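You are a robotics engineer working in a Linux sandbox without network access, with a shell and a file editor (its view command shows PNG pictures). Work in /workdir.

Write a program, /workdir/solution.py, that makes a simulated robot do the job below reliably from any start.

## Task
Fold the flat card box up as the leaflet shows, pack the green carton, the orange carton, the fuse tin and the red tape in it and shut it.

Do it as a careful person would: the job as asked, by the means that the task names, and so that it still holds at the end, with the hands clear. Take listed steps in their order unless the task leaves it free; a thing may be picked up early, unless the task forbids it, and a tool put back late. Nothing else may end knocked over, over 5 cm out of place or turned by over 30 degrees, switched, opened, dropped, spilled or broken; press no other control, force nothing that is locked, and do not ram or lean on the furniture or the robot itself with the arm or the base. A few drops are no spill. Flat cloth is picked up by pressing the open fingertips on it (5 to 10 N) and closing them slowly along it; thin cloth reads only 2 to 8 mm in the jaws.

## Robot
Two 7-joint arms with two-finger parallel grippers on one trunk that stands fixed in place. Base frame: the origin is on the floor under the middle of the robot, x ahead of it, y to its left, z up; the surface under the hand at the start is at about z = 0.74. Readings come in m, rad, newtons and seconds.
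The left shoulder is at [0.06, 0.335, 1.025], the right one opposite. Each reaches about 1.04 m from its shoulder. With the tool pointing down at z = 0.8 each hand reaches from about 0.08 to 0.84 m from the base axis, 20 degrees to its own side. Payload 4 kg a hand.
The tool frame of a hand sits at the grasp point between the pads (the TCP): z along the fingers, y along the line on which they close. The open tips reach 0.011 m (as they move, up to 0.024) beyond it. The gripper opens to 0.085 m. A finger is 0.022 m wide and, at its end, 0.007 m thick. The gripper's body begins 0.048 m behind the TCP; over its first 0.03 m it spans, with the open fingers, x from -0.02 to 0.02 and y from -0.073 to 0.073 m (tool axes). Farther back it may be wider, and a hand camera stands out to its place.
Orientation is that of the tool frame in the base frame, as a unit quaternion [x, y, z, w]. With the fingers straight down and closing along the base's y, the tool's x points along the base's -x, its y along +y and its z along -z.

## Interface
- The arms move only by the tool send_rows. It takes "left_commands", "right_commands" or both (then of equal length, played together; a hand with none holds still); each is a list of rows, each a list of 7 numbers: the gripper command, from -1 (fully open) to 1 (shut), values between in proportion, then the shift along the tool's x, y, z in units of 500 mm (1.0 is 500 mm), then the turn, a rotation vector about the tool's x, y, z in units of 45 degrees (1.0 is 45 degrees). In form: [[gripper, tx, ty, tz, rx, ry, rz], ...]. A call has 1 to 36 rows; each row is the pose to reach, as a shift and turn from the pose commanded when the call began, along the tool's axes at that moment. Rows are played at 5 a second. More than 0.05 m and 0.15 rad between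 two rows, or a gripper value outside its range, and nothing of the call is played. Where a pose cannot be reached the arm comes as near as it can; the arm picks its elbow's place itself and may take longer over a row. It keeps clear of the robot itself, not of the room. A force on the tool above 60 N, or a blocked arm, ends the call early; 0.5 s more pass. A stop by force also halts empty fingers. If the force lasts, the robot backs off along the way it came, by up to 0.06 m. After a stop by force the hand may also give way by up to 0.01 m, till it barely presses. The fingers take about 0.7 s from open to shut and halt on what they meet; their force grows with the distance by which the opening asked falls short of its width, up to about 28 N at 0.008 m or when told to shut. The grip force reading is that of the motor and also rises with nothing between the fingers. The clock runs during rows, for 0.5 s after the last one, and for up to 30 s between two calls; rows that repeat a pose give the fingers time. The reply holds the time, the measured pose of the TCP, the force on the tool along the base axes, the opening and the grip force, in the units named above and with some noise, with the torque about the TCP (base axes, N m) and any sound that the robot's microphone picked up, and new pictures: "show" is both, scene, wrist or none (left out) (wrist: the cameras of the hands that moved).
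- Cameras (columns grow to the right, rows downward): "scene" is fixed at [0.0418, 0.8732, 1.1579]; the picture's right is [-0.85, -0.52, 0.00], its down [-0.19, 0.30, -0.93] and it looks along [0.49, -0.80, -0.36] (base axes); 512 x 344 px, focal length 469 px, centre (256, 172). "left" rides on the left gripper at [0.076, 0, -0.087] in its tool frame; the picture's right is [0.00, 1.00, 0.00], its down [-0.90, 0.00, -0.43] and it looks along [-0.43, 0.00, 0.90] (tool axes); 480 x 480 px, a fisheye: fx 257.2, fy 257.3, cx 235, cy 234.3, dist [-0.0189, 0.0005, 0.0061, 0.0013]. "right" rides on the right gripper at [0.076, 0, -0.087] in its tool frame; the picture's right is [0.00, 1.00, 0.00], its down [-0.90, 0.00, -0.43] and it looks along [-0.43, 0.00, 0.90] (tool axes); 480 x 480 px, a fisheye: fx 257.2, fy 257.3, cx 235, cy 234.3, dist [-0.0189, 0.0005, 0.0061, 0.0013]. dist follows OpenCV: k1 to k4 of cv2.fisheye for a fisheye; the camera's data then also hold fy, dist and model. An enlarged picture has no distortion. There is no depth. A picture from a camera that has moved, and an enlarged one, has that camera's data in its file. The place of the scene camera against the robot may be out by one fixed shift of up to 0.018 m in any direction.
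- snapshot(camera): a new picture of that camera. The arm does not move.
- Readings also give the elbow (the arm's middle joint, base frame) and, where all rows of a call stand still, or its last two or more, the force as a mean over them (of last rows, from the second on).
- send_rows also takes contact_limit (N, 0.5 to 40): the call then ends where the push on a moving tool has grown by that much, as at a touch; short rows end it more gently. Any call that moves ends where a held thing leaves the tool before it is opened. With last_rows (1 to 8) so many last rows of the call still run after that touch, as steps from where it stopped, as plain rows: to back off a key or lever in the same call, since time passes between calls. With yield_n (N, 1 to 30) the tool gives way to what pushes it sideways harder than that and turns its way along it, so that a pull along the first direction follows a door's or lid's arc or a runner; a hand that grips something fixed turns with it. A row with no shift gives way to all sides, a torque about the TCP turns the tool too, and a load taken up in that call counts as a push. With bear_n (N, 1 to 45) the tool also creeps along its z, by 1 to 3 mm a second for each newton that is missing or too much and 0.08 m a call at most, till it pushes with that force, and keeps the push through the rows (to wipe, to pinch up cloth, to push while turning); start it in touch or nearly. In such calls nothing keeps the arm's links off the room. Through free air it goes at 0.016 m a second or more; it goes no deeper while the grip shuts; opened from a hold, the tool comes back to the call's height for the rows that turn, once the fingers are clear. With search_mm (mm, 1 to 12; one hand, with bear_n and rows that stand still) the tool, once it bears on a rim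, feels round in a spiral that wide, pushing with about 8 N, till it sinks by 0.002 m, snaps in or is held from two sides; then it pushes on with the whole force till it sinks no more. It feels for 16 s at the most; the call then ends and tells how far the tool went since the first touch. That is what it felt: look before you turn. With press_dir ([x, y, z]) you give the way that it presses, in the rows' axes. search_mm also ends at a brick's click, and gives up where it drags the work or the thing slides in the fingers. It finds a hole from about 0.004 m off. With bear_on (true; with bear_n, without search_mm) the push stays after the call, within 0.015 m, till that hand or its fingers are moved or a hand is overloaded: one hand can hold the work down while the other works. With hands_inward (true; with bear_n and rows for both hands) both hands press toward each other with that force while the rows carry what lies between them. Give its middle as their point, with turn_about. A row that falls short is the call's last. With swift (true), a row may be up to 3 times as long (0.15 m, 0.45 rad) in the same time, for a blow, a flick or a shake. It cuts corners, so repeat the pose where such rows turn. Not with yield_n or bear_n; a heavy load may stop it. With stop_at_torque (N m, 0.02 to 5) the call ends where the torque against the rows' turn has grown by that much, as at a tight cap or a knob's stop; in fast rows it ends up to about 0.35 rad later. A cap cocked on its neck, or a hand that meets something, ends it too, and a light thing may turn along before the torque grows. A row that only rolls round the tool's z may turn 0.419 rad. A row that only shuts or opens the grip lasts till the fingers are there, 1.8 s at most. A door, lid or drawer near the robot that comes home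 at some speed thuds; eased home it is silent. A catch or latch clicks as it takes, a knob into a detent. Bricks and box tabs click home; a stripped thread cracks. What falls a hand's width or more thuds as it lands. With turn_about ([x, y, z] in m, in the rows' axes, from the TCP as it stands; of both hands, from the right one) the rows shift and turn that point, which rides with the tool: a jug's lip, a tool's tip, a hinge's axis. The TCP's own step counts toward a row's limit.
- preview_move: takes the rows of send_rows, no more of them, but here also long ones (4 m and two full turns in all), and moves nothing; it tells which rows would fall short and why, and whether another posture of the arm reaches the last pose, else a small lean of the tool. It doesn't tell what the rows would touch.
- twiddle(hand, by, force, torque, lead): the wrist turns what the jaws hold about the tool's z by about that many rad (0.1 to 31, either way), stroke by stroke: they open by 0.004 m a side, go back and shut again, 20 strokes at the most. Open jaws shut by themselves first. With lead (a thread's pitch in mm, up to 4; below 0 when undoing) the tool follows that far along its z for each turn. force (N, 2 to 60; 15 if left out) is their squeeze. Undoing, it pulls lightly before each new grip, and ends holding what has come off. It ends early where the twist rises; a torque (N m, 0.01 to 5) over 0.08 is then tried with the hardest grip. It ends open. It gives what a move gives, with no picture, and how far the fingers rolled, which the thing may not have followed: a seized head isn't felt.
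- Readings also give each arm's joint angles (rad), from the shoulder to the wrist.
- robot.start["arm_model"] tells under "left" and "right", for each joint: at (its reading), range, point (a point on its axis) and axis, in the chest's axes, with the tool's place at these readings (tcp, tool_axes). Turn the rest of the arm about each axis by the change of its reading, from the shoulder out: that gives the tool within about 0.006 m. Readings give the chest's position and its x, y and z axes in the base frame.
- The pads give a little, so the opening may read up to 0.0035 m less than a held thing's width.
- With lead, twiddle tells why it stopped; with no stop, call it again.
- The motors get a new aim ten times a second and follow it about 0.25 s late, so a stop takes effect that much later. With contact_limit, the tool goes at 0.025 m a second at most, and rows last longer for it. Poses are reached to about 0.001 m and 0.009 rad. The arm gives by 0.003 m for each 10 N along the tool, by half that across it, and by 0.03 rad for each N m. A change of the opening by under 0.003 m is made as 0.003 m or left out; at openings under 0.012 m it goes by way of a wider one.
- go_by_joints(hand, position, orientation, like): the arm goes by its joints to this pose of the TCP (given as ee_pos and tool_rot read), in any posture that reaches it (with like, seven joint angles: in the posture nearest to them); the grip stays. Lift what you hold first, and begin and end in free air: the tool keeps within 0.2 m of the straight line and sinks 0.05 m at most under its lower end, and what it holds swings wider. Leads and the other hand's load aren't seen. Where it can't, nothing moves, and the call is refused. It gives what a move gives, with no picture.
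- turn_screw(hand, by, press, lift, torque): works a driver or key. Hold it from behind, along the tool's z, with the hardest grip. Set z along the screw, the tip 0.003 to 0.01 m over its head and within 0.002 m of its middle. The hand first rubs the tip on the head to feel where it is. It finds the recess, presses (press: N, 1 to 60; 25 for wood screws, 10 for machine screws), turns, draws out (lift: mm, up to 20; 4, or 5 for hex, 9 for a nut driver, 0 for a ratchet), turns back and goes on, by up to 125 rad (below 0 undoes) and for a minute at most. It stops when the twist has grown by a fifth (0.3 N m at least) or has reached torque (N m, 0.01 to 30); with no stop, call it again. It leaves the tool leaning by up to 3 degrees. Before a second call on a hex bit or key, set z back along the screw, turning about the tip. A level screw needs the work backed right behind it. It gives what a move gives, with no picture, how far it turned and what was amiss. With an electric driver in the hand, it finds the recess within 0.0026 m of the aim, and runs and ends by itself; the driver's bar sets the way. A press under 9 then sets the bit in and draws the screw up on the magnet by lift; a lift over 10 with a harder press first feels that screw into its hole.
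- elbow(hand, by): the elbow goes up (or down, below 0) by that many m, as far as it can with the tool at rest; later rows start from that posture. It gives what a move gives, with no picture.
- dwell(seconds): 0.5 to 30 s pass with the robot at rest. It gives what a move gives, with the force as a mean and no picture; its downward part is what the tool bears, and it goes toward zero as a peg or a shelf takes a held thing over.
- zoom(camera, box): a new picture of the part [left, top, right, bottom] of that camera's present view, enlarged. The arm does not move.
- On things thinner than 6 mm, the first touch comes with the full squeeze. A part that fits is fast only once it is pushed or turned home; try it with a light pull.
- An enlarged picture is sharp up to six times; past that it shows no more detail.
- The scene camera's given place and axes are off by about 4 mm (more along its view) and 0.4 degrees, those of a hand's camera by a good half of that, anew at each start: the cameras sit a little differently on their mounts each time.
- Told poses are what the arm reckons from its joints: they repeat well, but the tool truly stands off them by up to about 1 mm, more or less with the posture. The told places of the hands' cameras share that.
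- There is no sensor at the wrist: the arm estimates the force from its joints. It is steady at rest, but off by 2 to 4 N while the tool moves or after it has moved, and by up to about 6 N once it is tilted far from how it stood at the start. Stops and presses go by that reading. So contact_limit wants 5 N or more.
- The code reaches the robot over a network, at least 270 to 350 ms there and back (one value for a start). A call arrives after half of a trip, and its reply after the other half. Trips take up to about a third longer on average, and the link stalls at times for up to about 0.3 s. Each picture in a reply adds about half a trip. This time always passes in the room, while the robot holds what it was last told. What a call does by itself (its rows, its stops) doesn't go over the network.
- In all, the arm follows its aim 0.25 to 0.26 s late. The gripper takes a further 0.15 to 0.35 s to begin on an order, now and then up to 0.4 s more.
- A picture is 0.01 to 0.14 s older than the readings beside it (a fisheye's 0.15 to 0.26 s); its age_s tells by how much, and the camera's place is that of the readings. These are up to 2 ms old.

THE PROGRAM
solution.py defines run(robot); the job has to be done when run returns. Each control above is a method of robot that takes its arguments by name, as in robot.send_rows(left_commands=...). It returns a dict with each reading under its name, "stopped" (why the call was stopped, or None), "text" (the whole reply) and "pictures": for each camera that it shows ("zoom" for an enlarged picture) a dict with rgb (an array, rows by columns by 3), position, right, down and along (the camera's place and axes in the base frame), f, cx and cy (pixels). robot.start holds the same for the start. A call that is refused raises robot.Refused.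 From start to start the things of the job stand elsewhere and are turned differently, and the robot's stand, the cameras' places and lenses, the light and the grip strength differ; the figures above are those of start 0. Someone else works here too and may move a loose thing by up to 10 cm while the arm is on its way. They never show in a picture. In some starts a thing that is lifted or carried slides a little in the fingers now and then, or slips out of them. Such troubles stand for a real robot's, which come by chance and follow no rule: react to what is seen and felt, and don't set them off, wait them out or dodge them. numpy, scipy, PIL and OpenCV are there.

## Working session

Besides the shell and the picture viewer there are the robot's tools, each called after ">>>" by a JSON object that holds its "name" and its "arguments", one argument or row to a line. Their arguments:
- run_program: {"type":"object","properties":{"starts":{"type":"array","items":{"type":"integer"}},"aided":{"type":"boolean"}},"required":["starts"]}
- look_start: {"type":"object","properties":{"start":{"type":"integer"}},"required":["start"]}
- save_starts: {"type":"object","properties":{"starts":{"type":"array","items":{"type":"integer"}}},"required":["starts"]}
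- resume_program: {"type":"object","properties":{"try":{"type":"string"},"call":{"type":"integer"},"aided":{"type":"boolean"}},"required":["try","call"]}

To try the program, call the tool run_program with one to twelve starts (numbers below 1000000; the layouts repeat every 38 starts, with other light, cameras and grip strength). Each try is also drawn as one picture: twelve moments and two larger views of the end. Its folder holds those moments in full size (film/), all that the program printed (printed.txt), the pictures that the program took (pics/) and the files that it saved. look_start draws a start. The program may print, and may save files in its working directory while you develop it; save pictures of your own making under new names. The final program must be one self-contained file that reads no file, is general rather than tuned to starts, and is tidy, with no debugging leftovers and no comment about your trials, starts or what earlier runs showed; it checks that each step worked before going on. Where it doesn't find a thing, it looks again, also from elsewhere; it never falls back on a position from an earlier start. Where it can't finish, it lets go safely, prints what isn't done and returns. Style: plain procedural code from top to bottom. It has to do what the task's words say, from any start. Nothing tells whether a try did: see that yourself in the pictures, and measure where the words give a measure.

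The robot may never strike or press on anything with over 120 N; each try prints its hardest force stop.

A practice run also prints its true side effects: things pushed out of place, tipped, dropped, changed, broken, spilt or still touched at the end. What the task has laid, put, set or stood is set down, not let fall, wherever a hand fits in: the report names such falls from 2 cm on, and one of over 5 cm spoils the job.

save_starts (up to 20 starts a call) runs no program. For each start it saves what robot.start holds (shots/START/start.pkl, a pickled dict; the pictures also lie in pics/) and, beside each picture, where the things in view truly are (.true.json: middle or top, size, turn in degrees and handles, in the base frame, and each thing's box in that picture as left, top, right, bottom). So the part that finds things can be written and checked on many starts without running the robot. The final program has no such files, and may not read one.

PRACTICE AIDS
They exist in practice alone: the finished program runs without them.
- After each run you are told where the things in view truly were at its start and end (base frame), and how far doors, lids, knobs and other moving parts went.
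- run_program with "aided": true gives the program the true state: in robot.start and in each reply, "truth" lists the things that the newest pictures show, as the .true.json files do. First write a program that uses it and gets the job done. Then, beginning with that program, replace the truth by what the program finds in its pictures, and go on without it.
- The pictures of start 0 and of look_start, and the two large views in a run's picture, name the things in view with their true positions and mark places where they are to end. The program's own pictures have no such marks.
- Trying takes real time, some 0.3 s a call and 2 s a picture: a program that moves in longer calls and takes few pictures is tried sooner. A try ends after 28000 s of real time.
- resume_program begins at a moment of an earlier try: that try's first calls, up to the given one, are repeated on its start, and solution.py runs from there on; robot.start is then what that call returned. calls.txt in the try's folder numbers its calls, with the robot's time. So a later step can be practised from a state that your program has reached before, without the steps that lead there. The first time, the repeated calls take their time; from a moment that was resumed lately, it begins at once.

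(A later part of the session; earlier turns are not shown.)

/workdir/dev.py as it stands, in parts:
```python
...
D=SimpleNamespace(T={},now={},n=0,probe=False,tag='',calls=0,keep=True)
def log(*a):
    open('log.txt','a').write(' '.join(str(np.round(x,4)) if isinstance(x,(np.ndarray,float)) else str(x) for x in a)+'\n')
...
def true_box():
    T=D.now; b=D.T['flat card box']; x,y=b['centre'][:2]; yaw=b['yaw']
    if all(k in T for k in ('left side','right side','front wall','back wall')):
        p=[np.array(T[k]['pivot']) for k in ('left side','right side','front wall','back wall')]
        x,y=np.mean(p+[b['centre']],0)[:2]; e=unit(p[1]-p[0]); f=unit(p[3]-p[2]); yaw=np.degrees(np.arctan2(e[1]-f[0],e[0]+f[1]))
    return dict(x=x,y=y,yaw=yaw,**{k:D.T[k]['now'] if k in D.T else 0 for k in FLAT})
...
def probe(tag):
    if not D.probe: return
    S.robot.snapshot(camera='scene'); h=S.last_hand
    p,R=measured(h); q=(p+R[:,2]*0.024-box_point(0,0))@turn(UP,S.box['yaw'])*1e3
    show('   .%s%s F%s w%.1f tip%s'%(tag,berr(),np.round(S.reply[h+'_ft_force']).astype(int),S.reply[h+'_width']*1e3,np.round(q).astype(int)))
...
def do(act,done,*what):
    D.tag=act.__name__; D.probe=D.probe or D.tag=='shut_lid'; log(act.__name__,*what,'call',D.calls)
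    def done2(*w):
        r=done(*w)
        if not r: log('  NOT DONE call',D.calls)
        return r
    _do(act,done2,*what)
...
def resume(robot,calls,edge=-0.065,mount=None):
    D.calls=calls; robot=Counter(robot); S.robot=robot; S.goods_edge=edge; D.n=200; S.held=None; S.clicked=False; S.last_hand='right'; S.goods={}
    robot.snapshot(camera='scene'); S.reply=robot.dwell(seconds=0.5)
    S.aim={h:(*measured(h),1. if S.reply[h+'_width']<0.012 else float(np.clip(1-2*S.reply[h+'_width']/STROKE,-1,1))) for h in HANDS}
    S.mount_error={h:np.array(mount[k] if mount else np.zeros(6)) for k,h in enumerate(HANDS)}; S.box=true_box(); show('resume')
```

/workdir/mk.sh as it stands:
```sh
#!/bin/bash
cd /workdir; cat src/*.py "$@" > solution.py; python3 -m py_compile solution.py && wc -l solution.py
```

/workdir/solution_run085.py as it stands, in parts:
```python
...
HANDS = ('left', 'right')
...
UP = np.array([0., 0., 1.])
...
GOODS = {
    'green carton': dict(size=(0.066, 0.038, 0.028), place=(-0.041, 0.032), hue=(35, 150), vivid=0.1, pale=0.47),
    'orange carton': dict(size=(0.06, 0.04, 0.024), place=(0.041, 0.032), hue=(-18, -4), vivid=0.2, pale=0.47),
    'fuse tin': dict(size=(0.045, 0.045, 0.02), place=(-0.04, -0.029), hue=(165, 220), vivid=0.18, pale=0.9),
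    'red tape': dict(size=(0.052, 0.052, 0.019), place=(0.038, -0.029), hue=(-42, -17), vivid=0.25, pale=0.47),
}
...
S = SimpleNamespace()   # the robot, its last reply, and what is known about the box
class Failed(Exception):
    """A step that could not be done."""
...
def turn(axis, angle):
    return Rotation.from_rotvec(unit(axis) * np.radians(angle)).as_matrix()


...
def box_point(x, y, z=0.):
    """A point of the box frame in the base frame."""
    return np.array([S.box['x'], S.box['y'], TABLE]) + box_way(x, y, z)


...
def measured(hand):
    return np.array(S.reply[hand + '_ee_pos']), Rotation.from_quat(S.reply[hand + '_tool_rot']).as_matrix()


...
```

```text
truly, at the end (base frame, m): flat card box middle [0.513, 0.008, 0.741], turned 0.0 degrees; flat card box inside top [0.513, 0.009, 0.743], turned 0.0 degrees; fuse tin middle [0.473, -0.019, 0.753], turned 1.0 degrees; flat card box wall top middle [0.513, -0.071, 0.786], turned to 91.5 degrees (shut 90.0, open 0.0); flat card box front wall middle [0.513, -0.074, 0.764], turned to 89.3 degrees (shut 90.0, open 0.0); flat card box inner wall middle [0.513, -0.067, 0.764], turned to 87.6 degrees (shut 90.0, open 0.0); flat card box lid flap middle [0.513, -0.063, 0.765], turned to 85.8 degrees (shut 90.0, open 0.0); flat card box lid middle [0.513, 0.015, 0.785], turned to 93.7 degrees (shut 90.0, open 0.0); flat card box left lid wing middle [0.423, 0.012, 0.768], turned to 97.5 degrees (shut 90.0, open 0.0); flat card box right lid wing middle [0.603, 0.012, 0.768], turned to 97.7 degrees (shut 90.0, open 0.0); flat card box left side middle [0.416, 0.008, 0.764], turned to 89.3 degrees (shut 90.0, open 0.0); flat card box right side middle [0.61, 0.007, 0.764], turned to 89.3 degrees (shut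 90.0, open 0.0); small goods board middle [0.396, -0.216, 0.745], turned -86.0 degrees; flat card box back wall middle [0.513, 0.09, 0.764], turned to 87.3 degrees (shut 90.0, open 0.0); flat card box left back ear middle [0.442, 0.086, 0.764], turned to 89.4 degrees (shut 90.0, open 0.0); flat card box right back ear middle [0.584, 0.086, 0.764], turned to 89.4 degrees (shut 90.0, open 0.0)
truly, parts that move: flat card box right side turns from 90 (shut) to 0 (open) degrees: 0 at the start, 0 to 160.9 on the way, 89.3 at the end; flat card box right front ear turns from 90 (shut) to 0 (open) degrees: -0 at the start, -78.6 to 162.6 on the way, 89.6 at the end; flat card box front wall turns from 90 (shut) to 0 (open) degrees: -0 at the start, -0 to 90.7 on the way, 89.3 at the end; flat card box wall top turns from 90 (shut) to 0 (open) degrees: -0 at the start, -0 to 116.7 on the way, 91.5 at the end; flat card box right back ear turns from 90 (shut) to 0 (open) degrees: 0 at the start, -78.6 to 172 on the way, 89.4 at the end; flat card box inner wall turns from 90 (shut) to 0 (open) degrees: 0 at the start, 0 to 110.4 on the way, 87.6 at the end; flat card box back wall turns from 90 (shut) to 0 (open) degrees: -0 at the start, -0.1 to 90.8 on the way, 87.3 at the end; flat card box left side turns from 90 (shut) to 0 (open) degrees: 0 at the start, 0 to 160.8 on the way, 89.3 at the end
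The box is folded, packed and shut.

start 5035: the program ran to its end; ended at 846 s after 356 calls; force stops 0; side effects: none; picture: runs/085_start5035/film.png
truly, at the start (base frame, m): flat card box middle [0.499, 0.085, 0.741], turned -6.0 degrees; green carton middle [0.439, -0.375, 0.765], turned 176.0 degrees; flat card box inside top [0.499, 0.087, 0.743], turned -6.0 degrees; orange carton middle [0.445, -0.291, 0.763], turned 176.0 degrees; fuse tin middle [0.556, -0.382, 0.761], turned 86.0 degrees; red tape middle [0.562, -0.299, 0.76], turned 86.0 degrees; small goods board middle [0.504, -0.337, 0.745], turned 86.0 degrees; flat card box front wall middle [0.488, -0.019, 0.741], turned to -0.0 degrees (shut 90.0, open 0.0); flat card box right front ear middle [0.606, -0.034, 0.741], turned to -0.0 degrees (shut 90.0, open 0.0); flat card box wall top middle [0.485, -0.044, 0.741], turned to -0.0 degrees (shut 90.0, open 0.0); flat card box inner wall middle [0.483, -0.07, 0.741], turned to 0.0 degrees (shut 90.0, open 0.0); flat card box right side middle [0.617, 0.073, 0.741], turned to 0.0 degrees (shut 90.0, open 0.0); flat card box left front ear middle [0.369, -0.009, 0.741], turned to -0.0 degrees (shut 90.0, open 0.0); flat card box left side middle [0.38, 0.097, 0.741], turned to 0.0 degrees (shut 90.0, open 0.0); flat card box back wall middle [0.51, 0.189, 0.741], turned to -0.0 degrees (shut 90.0, open 0.0); flat card box right back ear middle [0.628, 0.176, 0.741], turned to 0.0 degrees (shut 90.0, open 0.0)
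truly, at the end (base frame, m): flat card box middle [0.511, 0.029, 0.741], turned 1.0 degrees; flat card box inside top [0.511, 0.031, 0.743], turned 1.0 degrees; flat card box wall top middle [0.513, -0.049, 0.786], turned to 93.9 degrees (shut 90.0, open 0.0); flat card box lid flap middle [0.513, -0.041, 0.77], turned to 87.1 degrees (shut 90.0, open 0.0); flat card box front wall middle [0.513, -0.053, 0.764], turned to 89.4 degrees (shut 90.0, open 0.0); flat card box inner wall middle [0.513, -0.045, 0.764], turned to 85.2 degrees (shut 90.0, open 0.0); flat card box lid middle [0.511, 0.036, 0.787], turned to 92.3 degrees (shut 90.0, open 0.0); flat card box right lid wing middle [0.601, 0.036, 0.77], turned to 97.9 degrees (shut 90.0, open 0.0); flat card box left lid wing middle [0.422, 0.031, 0.77], turned to 97.4 degrees (shut 90.0, open 0.0); flat card box right side middle [0.608, 0.032, 0.764], turned to 89.6 degrees (shut 90.0, open 0.0); flat card box left side middle [0.415, 0.027, 0.764], turned to 89.6 degrees (shut 90.0, open 0.0); flat card box back wall middle [0.509, 0.112, 0.764], turned to 87.2 degrees (shut 90.0, open 0.0); flat card box right back ear middle [0.581, 0.109, 0.764], turned to 89.4 degrees (shut 90.0, open 0.0); flat card box left back ear middle [0.438, 0.106, 0.764], turned to 89.4 degrees (shut 90.0, open 0.0); small goods board middle [0.504, -0.337, 0.745], turned 86.0 degrees; blue t-shirt middle [0.703, 0.534, 0.786], its own corners (two of the hem, then the upper outer ends) [[0.661, 0.436, 0.742], [0.679, 0.468, 0.741], [0.742, 0.437, 0.77], [0.729, 0.438, 0.744]], the middle of its top edge [0.724, 0.593, 0.819], 12% lying open
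truly, parts that move: flat card box front wall turns from 90 (shut) to 0 (open) degrees: -0 at the start, -0 to 90.7 on the way, 89.4 at the end; flat card box right front ear turns from 90 (shut) to 0 (open) degrees: -0 at the start, -75.5 to 162 on the way, 89.6 at the end; flat card box wall top turns from 90 (shut) to 0 (open) degrees: -0 at the start, -0 to 120.6 on the way, 93.9 at the end; flat card box inner wall turns from 90 (shut) to 0 (open) degrees: 0 at the start, -0.4 to 102.8 on the way, 85.2 at the end; flat card box right side turns from 90 (shut) to 0 (open) degrees: 0 at the start, 0 to 160 on the way, 89.6 at the end; flat card box left front ear turns from 90 (shut) to 0 (open) degrees: -0 at the start, -77.9 to 165.9 on the way, 89.6 at the end; flat card box left side turns from 90 (shut) to 0 (open) degrees: 0 at the start, 0 to 160.6 on the way, 89.6 at the end; flat card box back wall turns from 90 (shut) to 0 (open) degrees: -0 at the start, -0.1 to 90.8 on the way, 87.2 at the end
The box is folded, packed and shut.

start 5114: the program ran to its end; ended at 878 s after 359 calls; force stops 0; side effects: none; picture: runs/085_start5114/film.png
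truly, at the start (base frame, m): flat card box middle [0.371, 0.208, 0.741], turned -79.0 degrees; green carton middle [0.455, -0.118, 0.765], turned 2.0 degrees; flat card box inside top [0.373, 0.208, 0.743], turned -79.0 degrees; orange carton middle [0.458, -0.202, 0.763], turned 2.0 degrees; fuse tin middle [0.338, -0.122, 0.761], turned -88.0 degrees; red tape middle [0.341, -0.206, 0.76], turned -88.0 degrees; small goods board middle [0.394, -0.162, 0.745], turned -88.0 degrees; flat card box back wall middle [0.474, 0.227, 0.741], turned to -0.0 degrees (shut 90.0, open 0.0); flat card box lid middle [0.571, 0.246, 0.741], turned to 0.0 degrees (shut 90.0, open 0.0); flat card box left back ear middle [0.451, 0.344, 0.741], turned to 0.0 degrees (shut 90.0, open 0.0); flat card box right back ear middle [0.496, 0.11, 0.741], turned to 0.0 degrees (shut 90.0, open 0.0); flat card box left lid wing middle [0.553, 0.354, 0.741], turned to 0.0 degrees (shut 90.0, open 0.0); flat card box right lid wing middle [0.595, 0.139, 0.741], turned to 0.0 degrees (shut 90.0, open 0.0); flat card box left side middle [0.349, 0.325, 0.741], turned to 0.0 degrees (shut 90.0, open 0.0); flat card box right side middle [0.394, 0.091, 0.741], turned to 0.0 degrees (shut 90.0, open 0.0); flat card box lid flap middle [0.664, 0.264, 0.741], turned to 0.0 degrees (shut 90.0, open 0.0)
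truly, at the end (base frame, m): flat card box middle [0.512, 0.08, 0.741], turned 2.0 degrees; flat card box inside top [0.512, 0.082, 0.743], turned 2.0 degrees; fuse tin middle [0.472, 0.052, 0.753], turned 4.0 degrees; flat card box wall top middle [0.514, 0.001, 0.786], turned to 93.1 degrees (shut 90.0, open 0.0); flat card box front wall middle [0.514, -0.002, 0.764], turned to 89.4 degrees (shut 90.0, open 0.0); flat card box lid flap middle [0.514, 0.01, 0.769], turned to 86.9 degrees (shut 90.0, open 0.0); flat card box inner wall middle [0.514, 0.005, 0.764], turned to 86.0 degrees (shut 90.0, open 0.0); flat card box lid middle [0.512, 0.087, 0.787], turned to 92.6 degrees (shut 90.0, open 0.0); flat card box right lid wing middle [0.601, 0.087, 0.77], turned to 97.9 degrees (shut 90.0, open 0.0); flat card box left lid wing middle [0.422, 0.081, 0.77], turned to 96.4 degrees (shut 90.0, open 0.0); flat card box left side middle [0.415, 0.077, 0.764], turned to 89.5 degrees (shut 90.0, open 0.0); flat card box right side middle [0.608, 0.083, 0.764], turned to 89.5 degrees (shut 90.0, open 0.0); small goods board middle [0.394, -0.162, 0.745], turned -88.0 degrees; flat card box back wall middle [0.509, 0.163, 0.764], turned to 87.2 degrees (shut 90.0, open 0.0); flat card box left back ear middle [0.438, 0.156, 0.764], turned to 89.4 degrees (shut 90.0, open 0.0); flat card box right back ear middle [0.581, 0.16, 0.764], turned to 89.4 degrees (shut 90.0, open 0.0)
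truly, parts that move: flat card box back wall turns from 90 (shut) to 0 (open) degrees: -0 at the start, -0.2 to 90.7 on the way, 87.2 at the end; flat card box lid turns from 90 (shut) to 0 (open) degrees: 0 at the start, -0.7 to 92.6 on the way, 92.6 at the end; flat card box left back ear turns from 90 (shut) to 0 (open) degrees: 0 at the start, -78.4 to 172 on the way, 89.4 at the end; flat card box right back ear turns from 90 (shut) to 0 (open) degrees: 0 at the start, -76.4 to 172 on the way, 89.4 at the end; flat card box left lid wing turns from 90 (shut) to 0 (open) degrees: 0 at the start, 0 to 172 on the way, 96.4 at the end; flat card box right lid wing turns from 90 (shut) to 0 (open) degrees: 0 at the start, 0 to 172 on the way, 97.9 at the end; flat card box left side turns from 90 (shut) to 0 (open) degrees: 0 at the start, 0 to 160.8 on the way, 89.5 at the end; flat card box right side turns from 90 (shut) to 0 (open) degrees: 0 at the start, 0 to 160.3 on the way, 89.5 at the end
The box is folded, packed and shut.

start 5193: the program ran to its end; ended at 911 s after 371 calls; force stops 0; side effects: none; picture: runs/085_start5193/film.png
truly, at the start (base frame, m): flat card box middle [0.42, 0.044, 0.741], turned -116.0 degrees; green carton middle [0.282, -0.284, 0.765], turned 175.0 degrees; flat card box inside top [0.422, 0.044, 0.743], turned -116.0 degrees; orange carton middle [0.289, -0.201, 0.763], turned 175.0 degrees; fuse tin middle [0.399, -0.294, 0.761], turned 85.0 degrees; red tape middle [0.406, -0.21, 0.76], turned 85.0 degrees; flat card box back wall middle [0.514, -0.001, 0.741], turned to -0.0 degrees (shut 90.0, open 0.0); flat card box left side middle [0.472, 0.152, 0.741], turned to 0.0 degrees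 (shut 90.0, open 0.0); flat card box left back ear middle [0.565, 0.107, 0.741], turned to 0.0 degrees (shut 90.0, open 0.0); flat card box front wall middle [0.326, 0.089, 0.741], turned to -0.0 degrees (shut 90.0, open 0.0); flat card box right side middle [0.369, -0.063, 0.741], turned to 0.0 degrees (shut 90.0, open 0.0); flat card box right back ear middle [0.462, -0.108, 0.741], turned to 0.0 degrees (shut 90.0, open 0.0); flat card box wall top middle [0.303, 0.101, 0.741], turned to -0.0 degrees (shut 90.0, open 0.0); flat card box left front ear middle [0.376, 0.198, 0.741], turned to -0.0 degrees (shut 90.0, open 0.0); flat card box lid middle [0.604, -0.044, 0.741], turned to 0.0 degrees (shut 90.0, open 0.0); flat card box inner wall middle [0.28, 0.112, 0.741], turned to 0.0 degrees (shut 90.0, open 0.0)
truly, at the end (base frame, m): flat card box middle [0.513, 0.031, 0.741], turned 1.0 degrees; flat card box inside top [0.513, 0.032, 0.743], turned 1.0 degrees; flat card box wall top middle [0.514, -0.048, 0.786], turned to 93.2 degrees (shut 90.0, open 0.0); flat card box lid flap middle [0.514, -0.04, 0.769], turned to 87.0 degrees (shut 90.0, open 0.0); flat card box front wall middle [0.515, -0.051, 0.764], turned to 89.4 degrees (shut 90.0, open 0.0); flat card box inner wall middle [0.514, -0.044, 0.764], turned to 85.9 degrees (shut 90.0, open 0.0); flat card box lid middle [0.513, 0.038, 0.787], turned to 92.4 degrees (shut 90.0, open 0.0); flat card box left lid wing middle [0.424, 0.034, 0.77], turned to 96.9 degrees (shut 90.0, open 0.0); flat card box right lid wing middle [0.603, 0.036, 0.77], turned to 97.5 degrees (shut 90.0, open 0.0); flat card box left side middle [0.417, 0.029, 0.764], turned to 89.5 degrees (shut 90.0, open 0.0);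 flat card box right side middle [0.61, 0.032, 0.764], turned to 89.5 degrees (shut 90.0, open 0.0); flat card box back wall middle [0.512, 0.113, 0.764], turned to 87.2 degrees (shut 90.0, open 0.0); flat card box left back ear middle [0.441, 0.108, 0.764], turned to 89.4 degrees (shut 90.0, open 0.0); flat card box right back ear middle [0.584, 0.11, 0.764], turned to 89.4 degrees (shut 90.0, open 0.0); small goods board middle [0.347, -0.247, 0.745], turned 85.0 degrees; blue t-shirt middle [0.602, 0.635, 0.786], its own corners (two of the hem, then the upper outer ends) [[0.56, 0.537, 0.742], [0.578, 0.568, 0.741], [0.642, 0.538, 0.77], [0.628, 0.539, 0.744]], the middle of its top edge [0.624, 0.693, 0.819], 12% lying open
truly, parts that move: flat card box back wall turns from 90 (shut) to 0 (open) degrees: -0 at the start, -0.2 to 90.8 on the way, 87.2 at the end; flat card box left side turns from 90 (shut) to 0 (open) degrees: 0 at the start, 0 to 160.6 on the way, 89.5 at the end; flat card box left back ear turns from 90 (shut) to 0 (open) degrees: 0 at the start, -77.9 to 172 on the way, 89.4 at the end; flat card box front wall turns from 90 (shut) to 0 (open) degrees: -0 at the start, -0 to 90.8 on the way, 89.4 at the end; flat card box right side turns from 90 (shut) to 0 (open) degrees: 0 at the start, 0 to 159.6 on the way, 89.5 at the end; flat card box right back ear turns from 90 (shut) to 0 (open) degrees: 0 at the start, -73.9 to 172 on the way, 89.4 at the end; flat card box wall top turns from 90 (shut) to 0 (open) degrees: -0 at the start, -0 to 118.5 on the way, 93.2 at the end; flat card box left front ear turns from 90 (shut) to 0 (open) degrees: -0 at the start, -77.9 to 165.4 on the way, 89.6 at the end
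The box is folded, packed and shut.

start 5272: the program ran to its end; ended at 1388 s after 579 calls; force stops 0; side effects: none; picture: runs/085_start5272/film.png
truly, at the start (base frame, m): flat card box middle [0.429, 0.075, 0.741], turned -63.0 degrees; green carton middle [0.329, -0.295, 0.765], turned -175.0 degrees; flat card box inside top [0.431, 0.076, 0.743], turned -63.0 degrees; orange carton middle [0.322, -0.211, 0.763], turned -175.0 degrees; fuse tin middle [0.446, -0.285, 0.761], turned 95.0 degrees; red tape middle [0.438, -0.201, 0.76], turned 95.0 degrees; flat card box back wall middle [0.522, 0.123, 0.741], turned to -0.0 degrees (shut 90.0, open 0.0); flat card box left side middle [0.375, 0.182, 0.741], turned to 0.0 degrees (shut 90.0, open 0.0); flat card box right side middle [0.484, -0.031, 0.741], turned to 0.0 degrees (shut 90.0, open 0.0); flat card box front wall middle [0.337, 0.028, 0.741], turned to -0.0 degrees (shut 90.0, open 0.0); flat card box left back ear middle [0.468, 0.229, 0.741], turned to 0.0 degrees (shut 90.0, open 0.0); flat card box right back ear middle [0.576, 0.017, 0.741], turned to 0.0 degrees (shut 90.0, open 0.0); flat card box wall top middle [0.314, 0.016, 0.741], turned to -0.0 degrees (shut 90.0, open 0.0); flat card box left front ear middle [0.28, 0.133, 0.741], turned to -0.0 degrees (shut 90.0, open 0.0); flat card box lid middle [0.61, 0.168, 0.741], turned to 0.0 degrees (shut 90.0, open 0.0); flat card box right front ear middle [0.389, -0.079, 0.741], turned to -0.0 degrees (shut 90.0, open 0.0)
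truly, at the end (base frame, m): flat card box middle [0.519, 0.021, 0.741], turned 0.0 degrees; green carton middle [0.476, 0.044, 0.757], turned -172.0 degrees; flat card box inside top [0.519, 0.022, 0.743], turned 0.0 degrees; orange carton middle [0.56, 0.051, 0.755], turned -179.0 degrees; fuse tin middle [0.478, -0.008, 0.753], turned -175.0 degrees; red tape middle [0.558, -0.011, 0.752], turned -175.0 degrees; flat card box lid flap middle [0.519, 0.095, 0.932], turned to 70.7 degrees (shut 90.0, open 0.0); flat card box lid middle [0.519, 0.122, 0.853], turned to 45.6 degrees (shut 90.0, open 0.0); flat card box left lid wing middle [0.43, 0.105, 0.854], turned to 98.4 degrees (shut 90.0, open 0.0); flat card box right lid wing middle [0.609, 0.104, 0.854], turned to 95.7 degrees (shut 90.0, open 0.0); flat card box back wall middle [0.519, 0.117, 0.759], turned to 51.1 degrees (shut 90.0, open 0.0); flat card box left back ear middle [0.448, 0.099, 0.764], turned to 89.2 degrees (shut 90.0, open 0.0); flat card box right back ear middle [0.591, 0.099, 0.765], turned to 88.9 degrees (shut 90.0, open 0.0); flat card box wall top middle [0.519, -0.058, 0.787], turned to 89.8 degrees (shut 90.0, open 0.0); flat card box left side middle [0.422, 0.021, 0.764], turned to 89.2 degrees (shut 90.0, open 0.0); flat card box right side middle [0.616, 0.02, 0.764], turned to 87.8 degrees (shut 90.0, open 0.0)
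truly, parts that move: flat card box back wall turns from 90 (shut) to 0 (open) degrees: -0 at the start, -0.6 to 92.2 on the way, 51.1 at the end; flat card box left side turns from 90 (shut) to 0 (open) degrees: 0 at the start, 0 to 160.8 on the way, 89.2 at the end; flat card box right side turns from 90 (shut) to 0 (open) degrees: 0 at the start, 0 to 160.1 on the way, 87.8 at the end; flat card box front wall turns from 90 (shut) to 0 (open) degrees: -0 at the start, -0 to 90.6 on the way, 89.3 at the end; flat card box left back ear turns from 90 (shut) to 0 (open) degrees: 0 at the start, -78.7 to 172 on the way, 89.2 at the end; flat card box right back ear turns from 90 (shut) to 0 (open) degrees: 0 at the start, -75.4 to 172 on the way, 88.9 at the end; flat card box wall top turns from 90 (shut) to 0 (open) degrees: -0 at the start, -0 to 117.8 on the way, 89.8 at the end; flat card box left front ear turns from 90 (shut) to 0 (open) degrees: -0 at the start, -78.7 to 166.7 on the way, 89.5 at the end
Not done: shutting the lid (shut lid failed: it did not stay).

start 5351: the program ran to its end; ended at 856 s after 357 calls; force stops 0; side effects: none; picture: runs/085_start5351/film.png
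truly, at the start (base frame, m): flat card box middle [0.423, 0.063, 0.741], turned -98.0 degrees; green carton middle [0.401, -0.29, 0.765], turned -99.0 degrees; flat card box inside top [0.425, 0.063, 0.743], turned -98.0 degrees; orange carton middle [0.318, -0.276, 0.763], turned -99.0 degrees; fuse tin middle [0.42, -0.174, 0.761], turned 171.0 degrees; red tape middle [0.337, -0.161, 0.76], turned 171.0 degrees; flat card box back wall middle [0.526, 0.048, 0.741], turned to -0.0 degrees (shut 90.0, open 0.0); flat card box left side middle [0.441, 0.181, 0.741], turned to 0.0 degrees (shut 90.0, open 0.0); flat card box right side middle [0.406, -0.055, 0.741], turned to 0.0 degrees (shut 90.0, open 0.0); flat card box left back ear middle [0.543, 0.166, 0.741], turned to 0.0 degrees (shut 90.0, open 0.0); flat card box front wall middle [0.32, 0.078, 0.741], turned to -0.0 degrees (shut 90.0, open 0.0); flat card box right back ear middle [0.508, -0.07, 0.741], turned to 0.0 degrees (shut 90.0, open 0.0); flat card box wall top middle [0.294, 0.082, 0.741], turned to -0.0 degrees (shut 90.0, open 0.0); flat card box lid middle [0.624, 0.033, 0.741], turned to 0.0 degrees (shut 90.0, open 0.0); flat card box left front ear middle [0.335, 0.196, 0.741], turned to -0.0 degrees (shut 90.0, open 0.0); small goods board middle [0.37, -0.222, 0.745], turned 171.0 degrees
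truly, at the end (base frame, m): flat card box middle [0.509, 0.031, 0.741], turned 0.0 degrees; flat card box inside top [0.509, 0.033, 0.743], turned 0.0 degrees; red tape middle [0.548, 0.003, 0.752], turned -99.0 degrees; flat card box wall top middle [0.51, -0.048, 0.786], turned to 92.5 degrees (shut 90.0, open 0.0); flat card box front wall middle [0.51, -0.051, 0.764], turned to 89.4 degrees (shut 90.0, open 0.0); flat card box lid flap middle [0.509, -0.039, 0.768], turned to 86.5 degrees (shut 90.0, open 0.0); flat card box inner wall middle [0.51, -0.044, 0.764], turned to 86.6 degrees (shut 90.0, open 0.0); flat card box lid middle [0.509, 0.038, 0.786], turned to 93.0 degrees (shut 90.0, open 0.0); flat card box left lid wing middle [0.419, 0.035, 0.769], turned to 97.2 degrees (shut 90.0, open 0.0); flat card box right lid wing middle [0.599, 0.035, 0.769], turned to 97.5 degrees (shut 90.0, open 0.0); flat card box left side middle [0.413, 0.031, 0.764], turned to 89.5 degrees (shut 90.0, open 0.0); flat card box right side middle [0.606, 0.031, 0.764], turned to 89.5 degrees (shut 90.0, open 0.0); flat card box back wall middle [0.509, 0.114, 0.764], turned to 87.2 degrees (shut 90.0, open 0.0); small goods board middle [0.37, -0.222, 0.745], turned 171.0 degrees; flat card box left back ear middle [0.438, 0.109, 0.764], turned to 89.4 degrees (shut 90.0, open 0.0); flat card box right back ear middle [0.58, 0.11, 0.764], turned to 89.4 degrees (shut 90.0, open 0.0)
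truly, parts that move: flat card box back wall turns from 90 (shut) to 0 (open) degrees: -0 at the start, -0.2 to 90.7 on the way, 87.2 at the end; flat card box left side turns from 90 (shut) to 0 (open) degrees: 0 at the start, 0 to 160.8 on the way, 89.5 at the end; flat card box right side turns from 90 (shut) to 0 (open) degrees: 0 at the start, 0 to 158.7 on the way, 89.5 at the end; flat card box left back ear turns from 90 (shut) to 0 (open) degrees: 0 at the start, -78.5 to 172 on the way, 89.4 at the end; flat card box front wall turns from 90 (shut) to 0 (open) degrees: -0 at the start, -0 to 90.6 on the way, 89.4 at the end; flat card box right back ear turns from 90 (shut) to 0 (open) degrees: 0 at the start, -69.8 to 172 on the way, 89.4 at the end; flat card box wall top turns from 90 (shut) to 0 (open) degrees: -0 at the start, -0 to 118.2 on the way, 92.5 at the end; flat card box lid turns from 90 (shut) to 0 (open) degrees: 0 at the start, -0.8 to 93 on the way, 93 at the end
The box is folded, packed and shut.

start 5429: the program ran to its end; ended at 862 s after 360 calls; force stops 0; side effects: none; picture: runs/085_start5429/film.png
truly, at the start (base frame, m): flat card box middle [0.509, 0.113, 0.741], turned -74.0 degrees; green carton middle [0.51, -0.263, 0.765], turned -65.0 degrees; flat card box inside top [0.511, 0.114, 0.743], turned -74.0 degrees; orange carton middle [0.433, -0.298, 0.763], turned -65.0 degrees; fuse tin middle [0.461, -0.156, 0.761], turned -155.0 degrees; red tape middle [0.384, -0.191, 0.76], turned -155.0 degrees; flat card box front wall middle [0.409, 0.084, 0.741], turned to -0.0 degrees (shut 90.0, open 0.0); flat card box wall top middle [0.384, 0.077, 0.741], turned to -0.0 degrees (shut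 90.0, open 0.0); flat card box inner wall middle [0.36, 0.069, 0.741], turned to 0.0 degrees (shut 90.0, open 0.0); small goods board middle [0.446, -0.224, 0.745], turned -155.0 degrees; flat card box left front ear middle [0.373, 0.197, 0.741], turned to -0.0 degrees (shut 90.0, open 0.0); flat card box left side middle [0.475, 0.228, 0.741], turned to 0.0 degrees (shut 90.0, open 0.0); flat card box right front ear middle [0.44, -0.031, 0.741], turned to -0.0 degrees (shut 90.0, open 0.0); flat card box right side middle [0.543, -0.001, 0.741], turned to 0.0 degrees (shut 90.0, open 0.0); flat card box back wall middle [0.609, 0.143, 0.741], turned to -0.0 degrees (shut 90.0, open 0.0); flat card box left back ear middle [0.575, 0.257, 0.741], turned to 0.0 degrees (shut 90.0, open 0.0)
truly, at the end (base frame, m): flat card box middle [0.511, 0.042, 0.741], turned 1.0 degrees; flat card box inside top [0.511, 0.044, 0.743], turned 1.0 degrees; red tape middle [0.55, 0.014, 0.752], turned -64.0 degrees; flat card box wall top middle [0.513, -0.036, 0.786], turned to 92.8 degrees (shut 90.0, open 0.0); flat card box lid flap middle [0.513, -0.028, 0.77], turned to 87.1 degrees (shut 90.0, open 0.0); flat card box front wall middle [0.513, -0.039, 0.764], turned to 89.4 degrees (shut 90.0, open 0.0); flat card box inner wall middle [0.513, -0.032, 0.764], turned to 86.3 degrees (shut 90.0, open 0.0); flat card box lid middle [0.511, 0.05, 0.787], turned to 92.3 degrees (shut 90.0, open 0.0); flat card box left lid wing middle [0.421, 0.044, 0.77], turned to 96.7 degrees (shut 90.0, open 0.0); flat card box right lid wing middle [0.601, 0.049, 0.77], turned to 98.0 degrees (shut 90.0, open 0.0); flat card box left side middle [0.415, 0.04, 0.764], turned to 89.5 degrees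 (shut 90.0, open 0.0); flat card box right side middle [0.608, 0.045, 0.764], turned to 89.5 degrees (shut 90.0, open 0.0); small goods board middle [0.446, -0.224, 0.745], turned -155.0 degrees; flat card box back wall middle [0.509, 0.125, 0.764], turned to 87.2 degrees (shut 90.0, open 0.0); flat card box left back ear middle [0.438, 0.119, 0.764], turned to 89.3 degrees (shut 90.0, open 0.0); flat card box right back ear middle [0.581, 0.123, 0.764], turned to 89.3 degrees (shut 90.0, open 0.0)
truly, parts that move: flat card box front wall turns from 90 (shut) to 0 (open) degrees: -0 at the start, -0 to 90.6 on the way, 89.4 at the end; flat card box wall top turns from 90 (shut) to 0 (open) degrees: -0 at the start, -0 to 118.2 on the way, 92.8 at the end; flat card box inner wall turns from 90 (shut) to 0 (open) degrees: 0 at the start, 0 to 107.1 on the way, 86.3 at the end; flat card box left front ear turns from 90 (shut) to 0 (open) degrees: -0 at the start, -78.4 to 165.2 on the way, 89.6 at the end; flat card box left side turns from 90 (shut) to 0 (open) degrees: 0 at the start, 0 to 160.8 on the way, 89.5 at the end; flat card box right front ear turns from 90 (shut) to 0 (open) degrees: -0 at the start, -76.9 to 159.9 on the way, 89.6 at the end; flat card box right side turns from 90 (shut) to 0 (open) degrees: 0 at the start, 0 to 160.4 on the way, 89.5 at the end; flat card box back wall turns from 90 (shut) to 0 (open) degrees: -0 at the start, -0.2 to 90.8 on the way, 87.2 at the end
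The box is folded, packed and shut.
```

```bash
cd /workdir; ls runs/085_start5272 runs/085_start5272/film; ls runs/085_start5272/pics | tail -50 | tr '\n' ' '; awk '$4!="send_rows"{printf "%s:%s(%s) ",$1,$4,$2}' runs/085_start5272/calls.txt | cut -c1-3000; cat mont.py x9.py
```

```text
runs/085_start5272:
calls.txt
film
film.png
pics
printed.txt
solution.py

runs/085_start5272/film:
00_0s.png
01_44s.png
02_96s.png
03_141s.png
04_204s.png
05_330s.png
06_459s.png
07_721s.png
08_844s.png
09_990s.png
10_1224s.png
11_1388s.png
333_right.json 333_right.png 340_right.json 340_right.png 347_right.json 347_right.png 350_right.json 350_right.png 357_right.json 357_right.png 364_right.json 364_right.png 367_right.json 367_right.png 374_right.json 374_right.png 381_right.json 381_right.png 406_right.json 406_right.png 410_right.json 410_right.png 419_right.json 419_right.png 444_right.json 444_right.png 471_right.json 471_right.png 475_right.json 475_right.png 484_right.json 484_right.png 508_right.json 508_right.png 535_right.json 535_right.png 540_right.json 540_right.png 548_right.json 548_right.png 573_right.json 573_right.png 600_right.json 600_right.png 604_right.json 604_right.png 612_right.json 612_right.png 637_right.json 637_right.png 2:snapshot(5.4) 4:snapshot(9.5) 6:snapshot(13.5) 8:snapshot(17.6) 10:go_by_joints(27.1) 11:snapshot(27.4) 13:snapshot(31.4) 15:snapshot(35.5) 17:snapshot(39.6) 19:snapshot(44.3) 38:snapshot(91.2) 40:snapshot(95.9) 49:snapshot(118.1) 51:snapshot(122.4) 70:snapshot(168.1) 72:snapshot(172.8) 88:snapshot(211.0) 90:snapshot(216.1) 106:snapshot(255.2) 108:snapshot(264.4) 127:snapshot(310.6) 129:snapshot(318.4) 155:snapshot(385.0) 157:snapshot(391.2) 165:snapshot(410.0) 167:snapshot(413.6) 183:snapshot(451.1) 185:snapshot(456.9) 204:snapshot(503.8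) 206:snapshot(509.8) 225:snapshot(555.8) 227:snapshot(562.1) 246:snapshot(610.4) 248:snapshot(615.0) 267:snapshot(658.7) 270:snapshot(668.3) 276:snapshot(684.0) 283:snapshot(698.8) 286:snapshot(706.9) 292:snapshot(721.8) 299:snapshot(736.8) 302:snapshot(744.5) 308:snapshot(761.0) 315:snapshot(777.9) 318:snapshot(785.7) 324:snapshot(801.6) 331:snapshot(818.5) 355:snapshot(874.5) 359:snapshot(884.0) 367:snapshot(902.9) 391:snapshot(956.9) 417:snapshot(1016.0) 421:snapshot(1025.8) 429:snapshot(1044.6) 453:snapshot(1098.8) 479:snapshot(1157.0) 483:snapshot(1166.4) 491:snapshot(1185.4) 515:snapshot(1239.5) 541:snapshot(1299.0) 545:snapshot(1308.2) 553:snapshot(1326.9) 577:snapshot(1381.6) 
import sys,glob
from PIL import Image,ImageDraw
out=sys.argv[1]; cols=int(sys.argv[2]); fs=sys.argv[3:]
ims=[Image.open(f).convert('RGB') for f in fs]
w=max(i.width for i in ims);h=max(i.height for i in ims)
M=Image.new('RGB',(w*cols,h*((len(ims)+cols-1)//cols)))
for k,(i,f) in enumerate(zip(ims,fs)):
    ImageDraw.Draw(i).text((2,2),f.split('/')[-1],fill=(255,255,0))
    M.paste(i,((k%cols)*w,(k//cols)*h))
M.save(out)
def run(robot):
    resume(robot,262,-0.07,[[1.9, -2.5, 6.9, -0.1, 0.3, -0.1],[-2.1, 0.5, -1.0, -0.0, 0.1, -0.1]])
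    S.box.update(LOCKED); S.last_hand='left'; D.probe=True
    real=move; n=[0]
    def skip(hand,*a,**k):
        n[0]+=1
        if n[0]>3: return real(hand,*a,**k)
    globals()['move']=skip
    fold_over('left',box_point(0,0.2796),box_way(0,1),0.0367,box_way(1,0),20,103,0)
    probe('free')
    flap_creased()
    show('end')
```

View /workdir/runs/085_start5272/film.png

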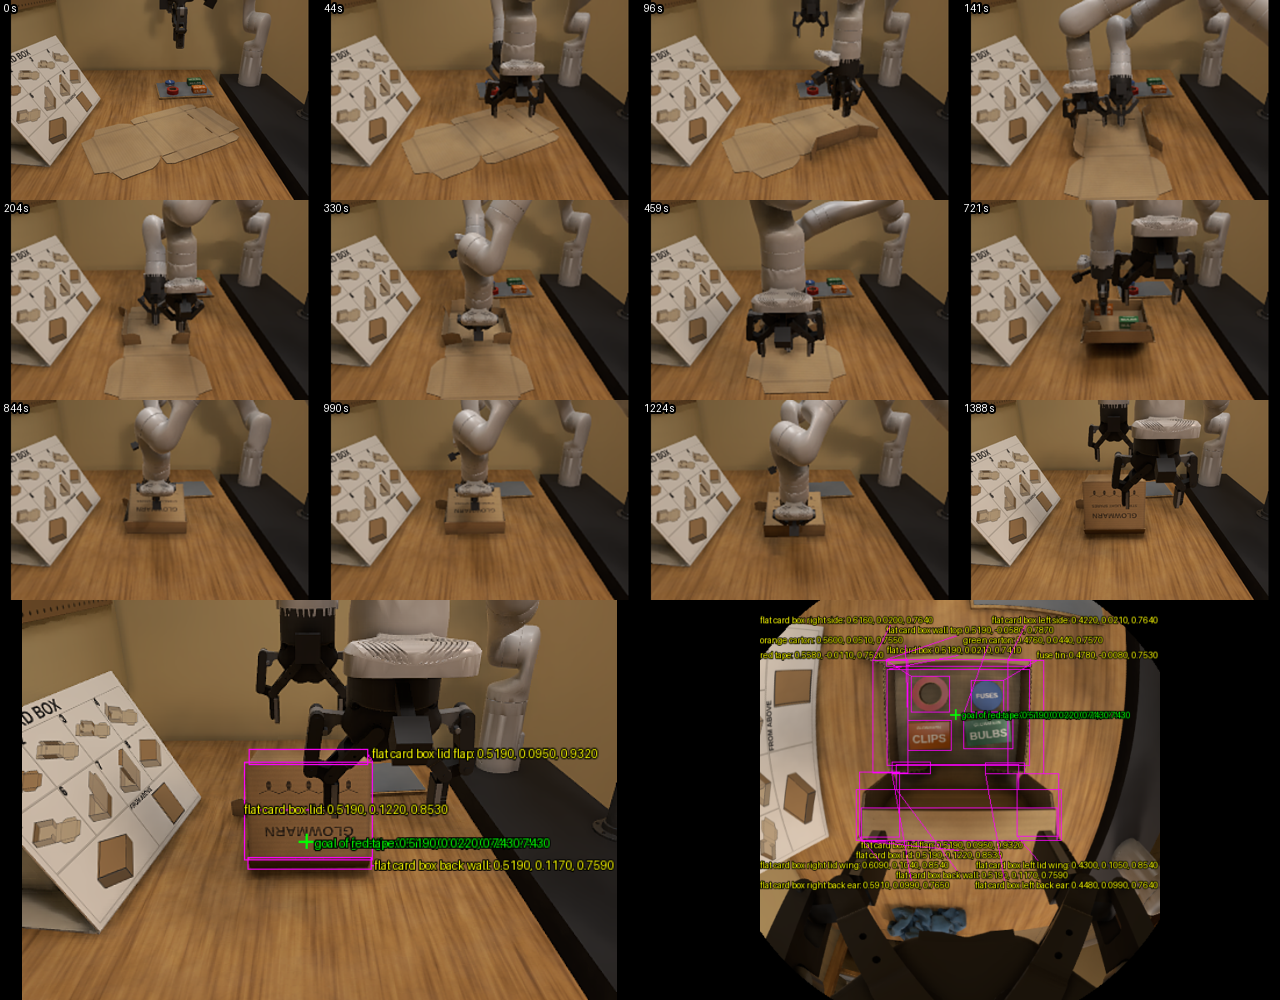

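```bash
cd /workdir; sed -n 330,368p runs/085_start5272/calls.txt | tr '\n' ';'; cat > x10.py <<'E'


def run(robot):
    resume(robot,0)
    log({k:(v.get('centre'),v.get('yaw'),v.get('tilt')) for k,v in D.now.items() if k in GOODS}, true_box()['x'],true_box()['y'],true_box()['yaw'])
    for h in HANDS:
        p,R=measured(h); log(h,np.round((p+R[:,2]*0.024-box_point(0,0))@turn(UP,S.box['yaw'])*1e3),S.reply[h+'_ft_force'])
        S.robot.snapshot(camera=h)
    print(open('log.txt').read())
E
./mk.sh dev.py x10.py; cd runs/085_start5272/pics; python3 ../../../mont.py /workdir/m.png 4 381_right.png 406_right.png 410_right.png 419_right.png
```

```text
330 818.2 s send_rows;331 818.5 s snapshot;332 824.7 s send_rows;333 826.2 s send_rows;334 828.9 s send_rows;335 830.0 s send_rows;336 832.6 s send_rows;337 834.7 s send_rows;338 838.0 s send_rows;339 840.9 s send_rows;340 842.9 s send_rows;341 844.4 s send_rows;342 847.1 s send_rows;343 848.2 s send_rows;344 850.2 s send_rows;345 851.7 s send_rows;346 854.4 s send_rows;347 857.1 s send_rows;348 858.8 s send_rows;349 861.2 s send_rows;350 865.0 s send_rows;351 866.1 s send_rows;352 868.0 s send_rows;353 869.9 s send_rows;354 874.1 s send_rows;355 874.5 s snapshot;356 878.8 s send_rows;357 880.1 s send_rows;358 883.6 s send_rows;359 884.0 s snapshot;360 886.6 s send_rows;361 889.6 s send_rows;362 891.5 s send_rows;363 893.4 s send_rows;364 895.9 s send_rows;365 898.3 s send_rows;366 902.6 s send_rows;367 902.9 s snapshot;368 907.7 s send_rows;1478 solution.py
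```

View /workdir/m.png

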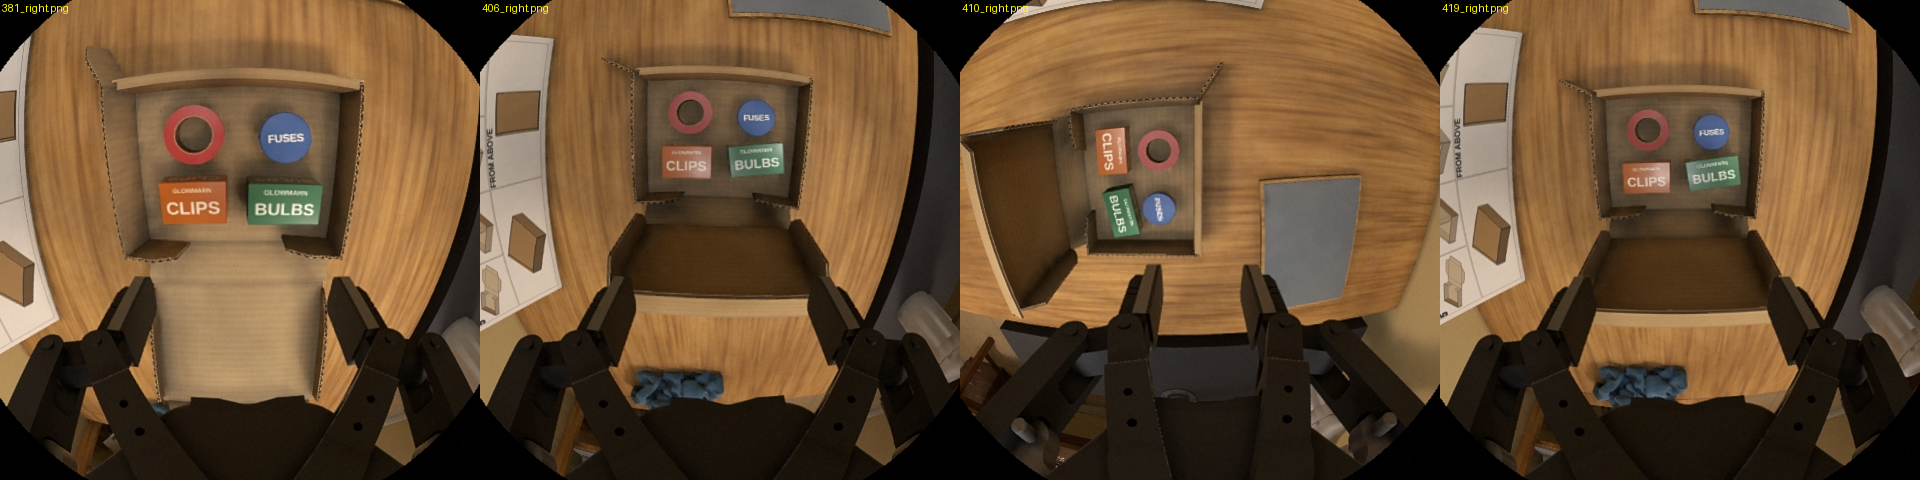

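```bash
cd /workdir/runs/085_start5272/pics; ls *.png | head -32 | tr '\n' ' '; python3 ../../../mont.py /workdir/m.png 4 $(ls *.png | awk -F_ '$1>=88 && $1<=182' | head -8)
```

```text
000_left.png 000_right.png 000_scene.png 003_left.png 005_left.png 008_left.png 010_left.png 014_right.png 017_right.png 019_right.png 022_right.png 024_right.png 051_left.png 054_left.png 066_left.png 068_right.png 092_left.png 095_right.png 114_left.png 117_left.png 135_right.png 138_left.png 160_right.png 162_left.png 191_right.png 194_right.png 202_right.png 205_right.png 222_left.png 224_right.png 245_left.png 247_right.png 
```

View /workdir/m.png

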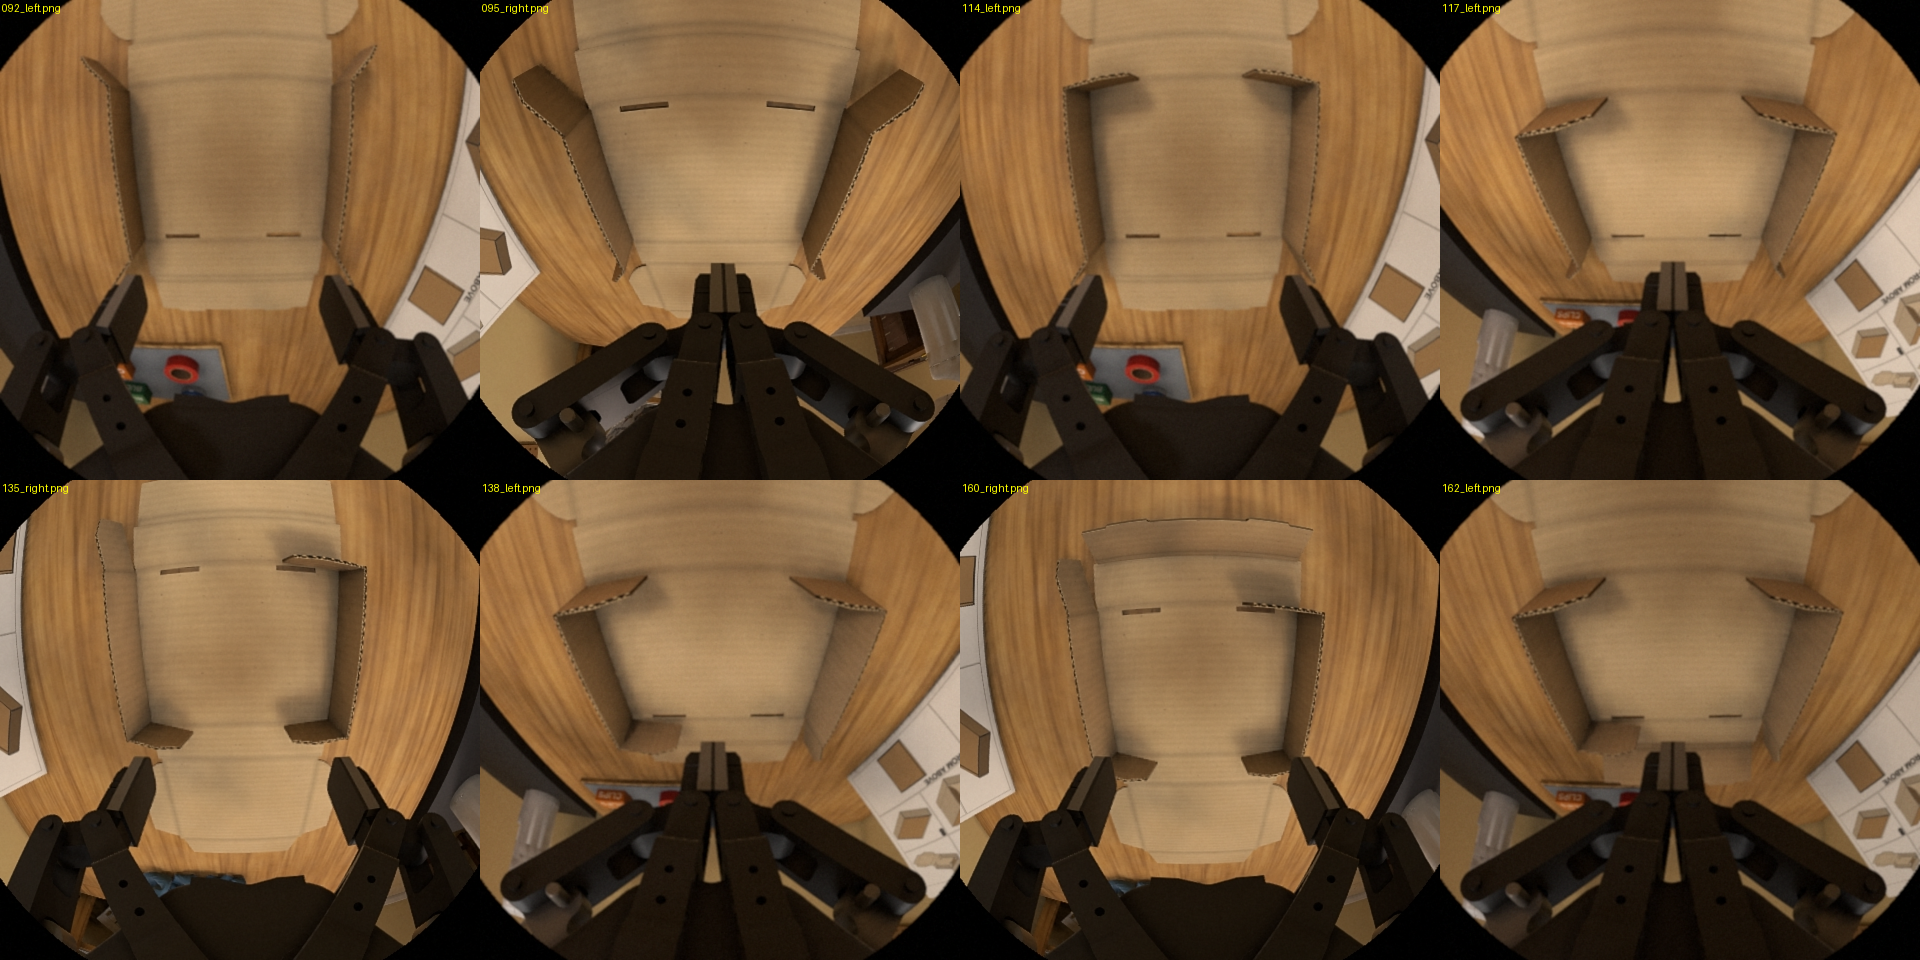

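```bash
cd /workdir; cat > x11.py <<'E'


def fold_box():
    for side in ('left', 'right') if box_point(-0.15, 0)[0] > 0.3 else ('right', 'left'):
        do(fold_side, side_stands, side)
    D.probe=True
    do(fold_ears, ears_in, 'back', 165, 72)
    do(fold_ears, ears_in, 'front', 165, 76)
    raise Failed('stop here')
_pe=push_ear
def push_ear(hand,side,end,top):
    k=f'{side} {end} ear'; log('  push',k,'est %.0f true %.0f'%(S.box[k],true_box()[k]),'side est %.0f true %.0f'%(S.box[side+' side'],true_box()[side+' side']),'call',D.calls); _pe(hand,side,end,top); probe('after')
E
./mk.sh dev.py x11.py; grep -h "look.* [LR]S[0-9]" runs/08[04]_start*/log.txt | awk '{print $2,$5,$6,$7}' | awk '{split($2,a,"/"); if (a[2]>60) print}' | sort | column -c 200
```

```text
1481 solution.pybash: column: command not found
```

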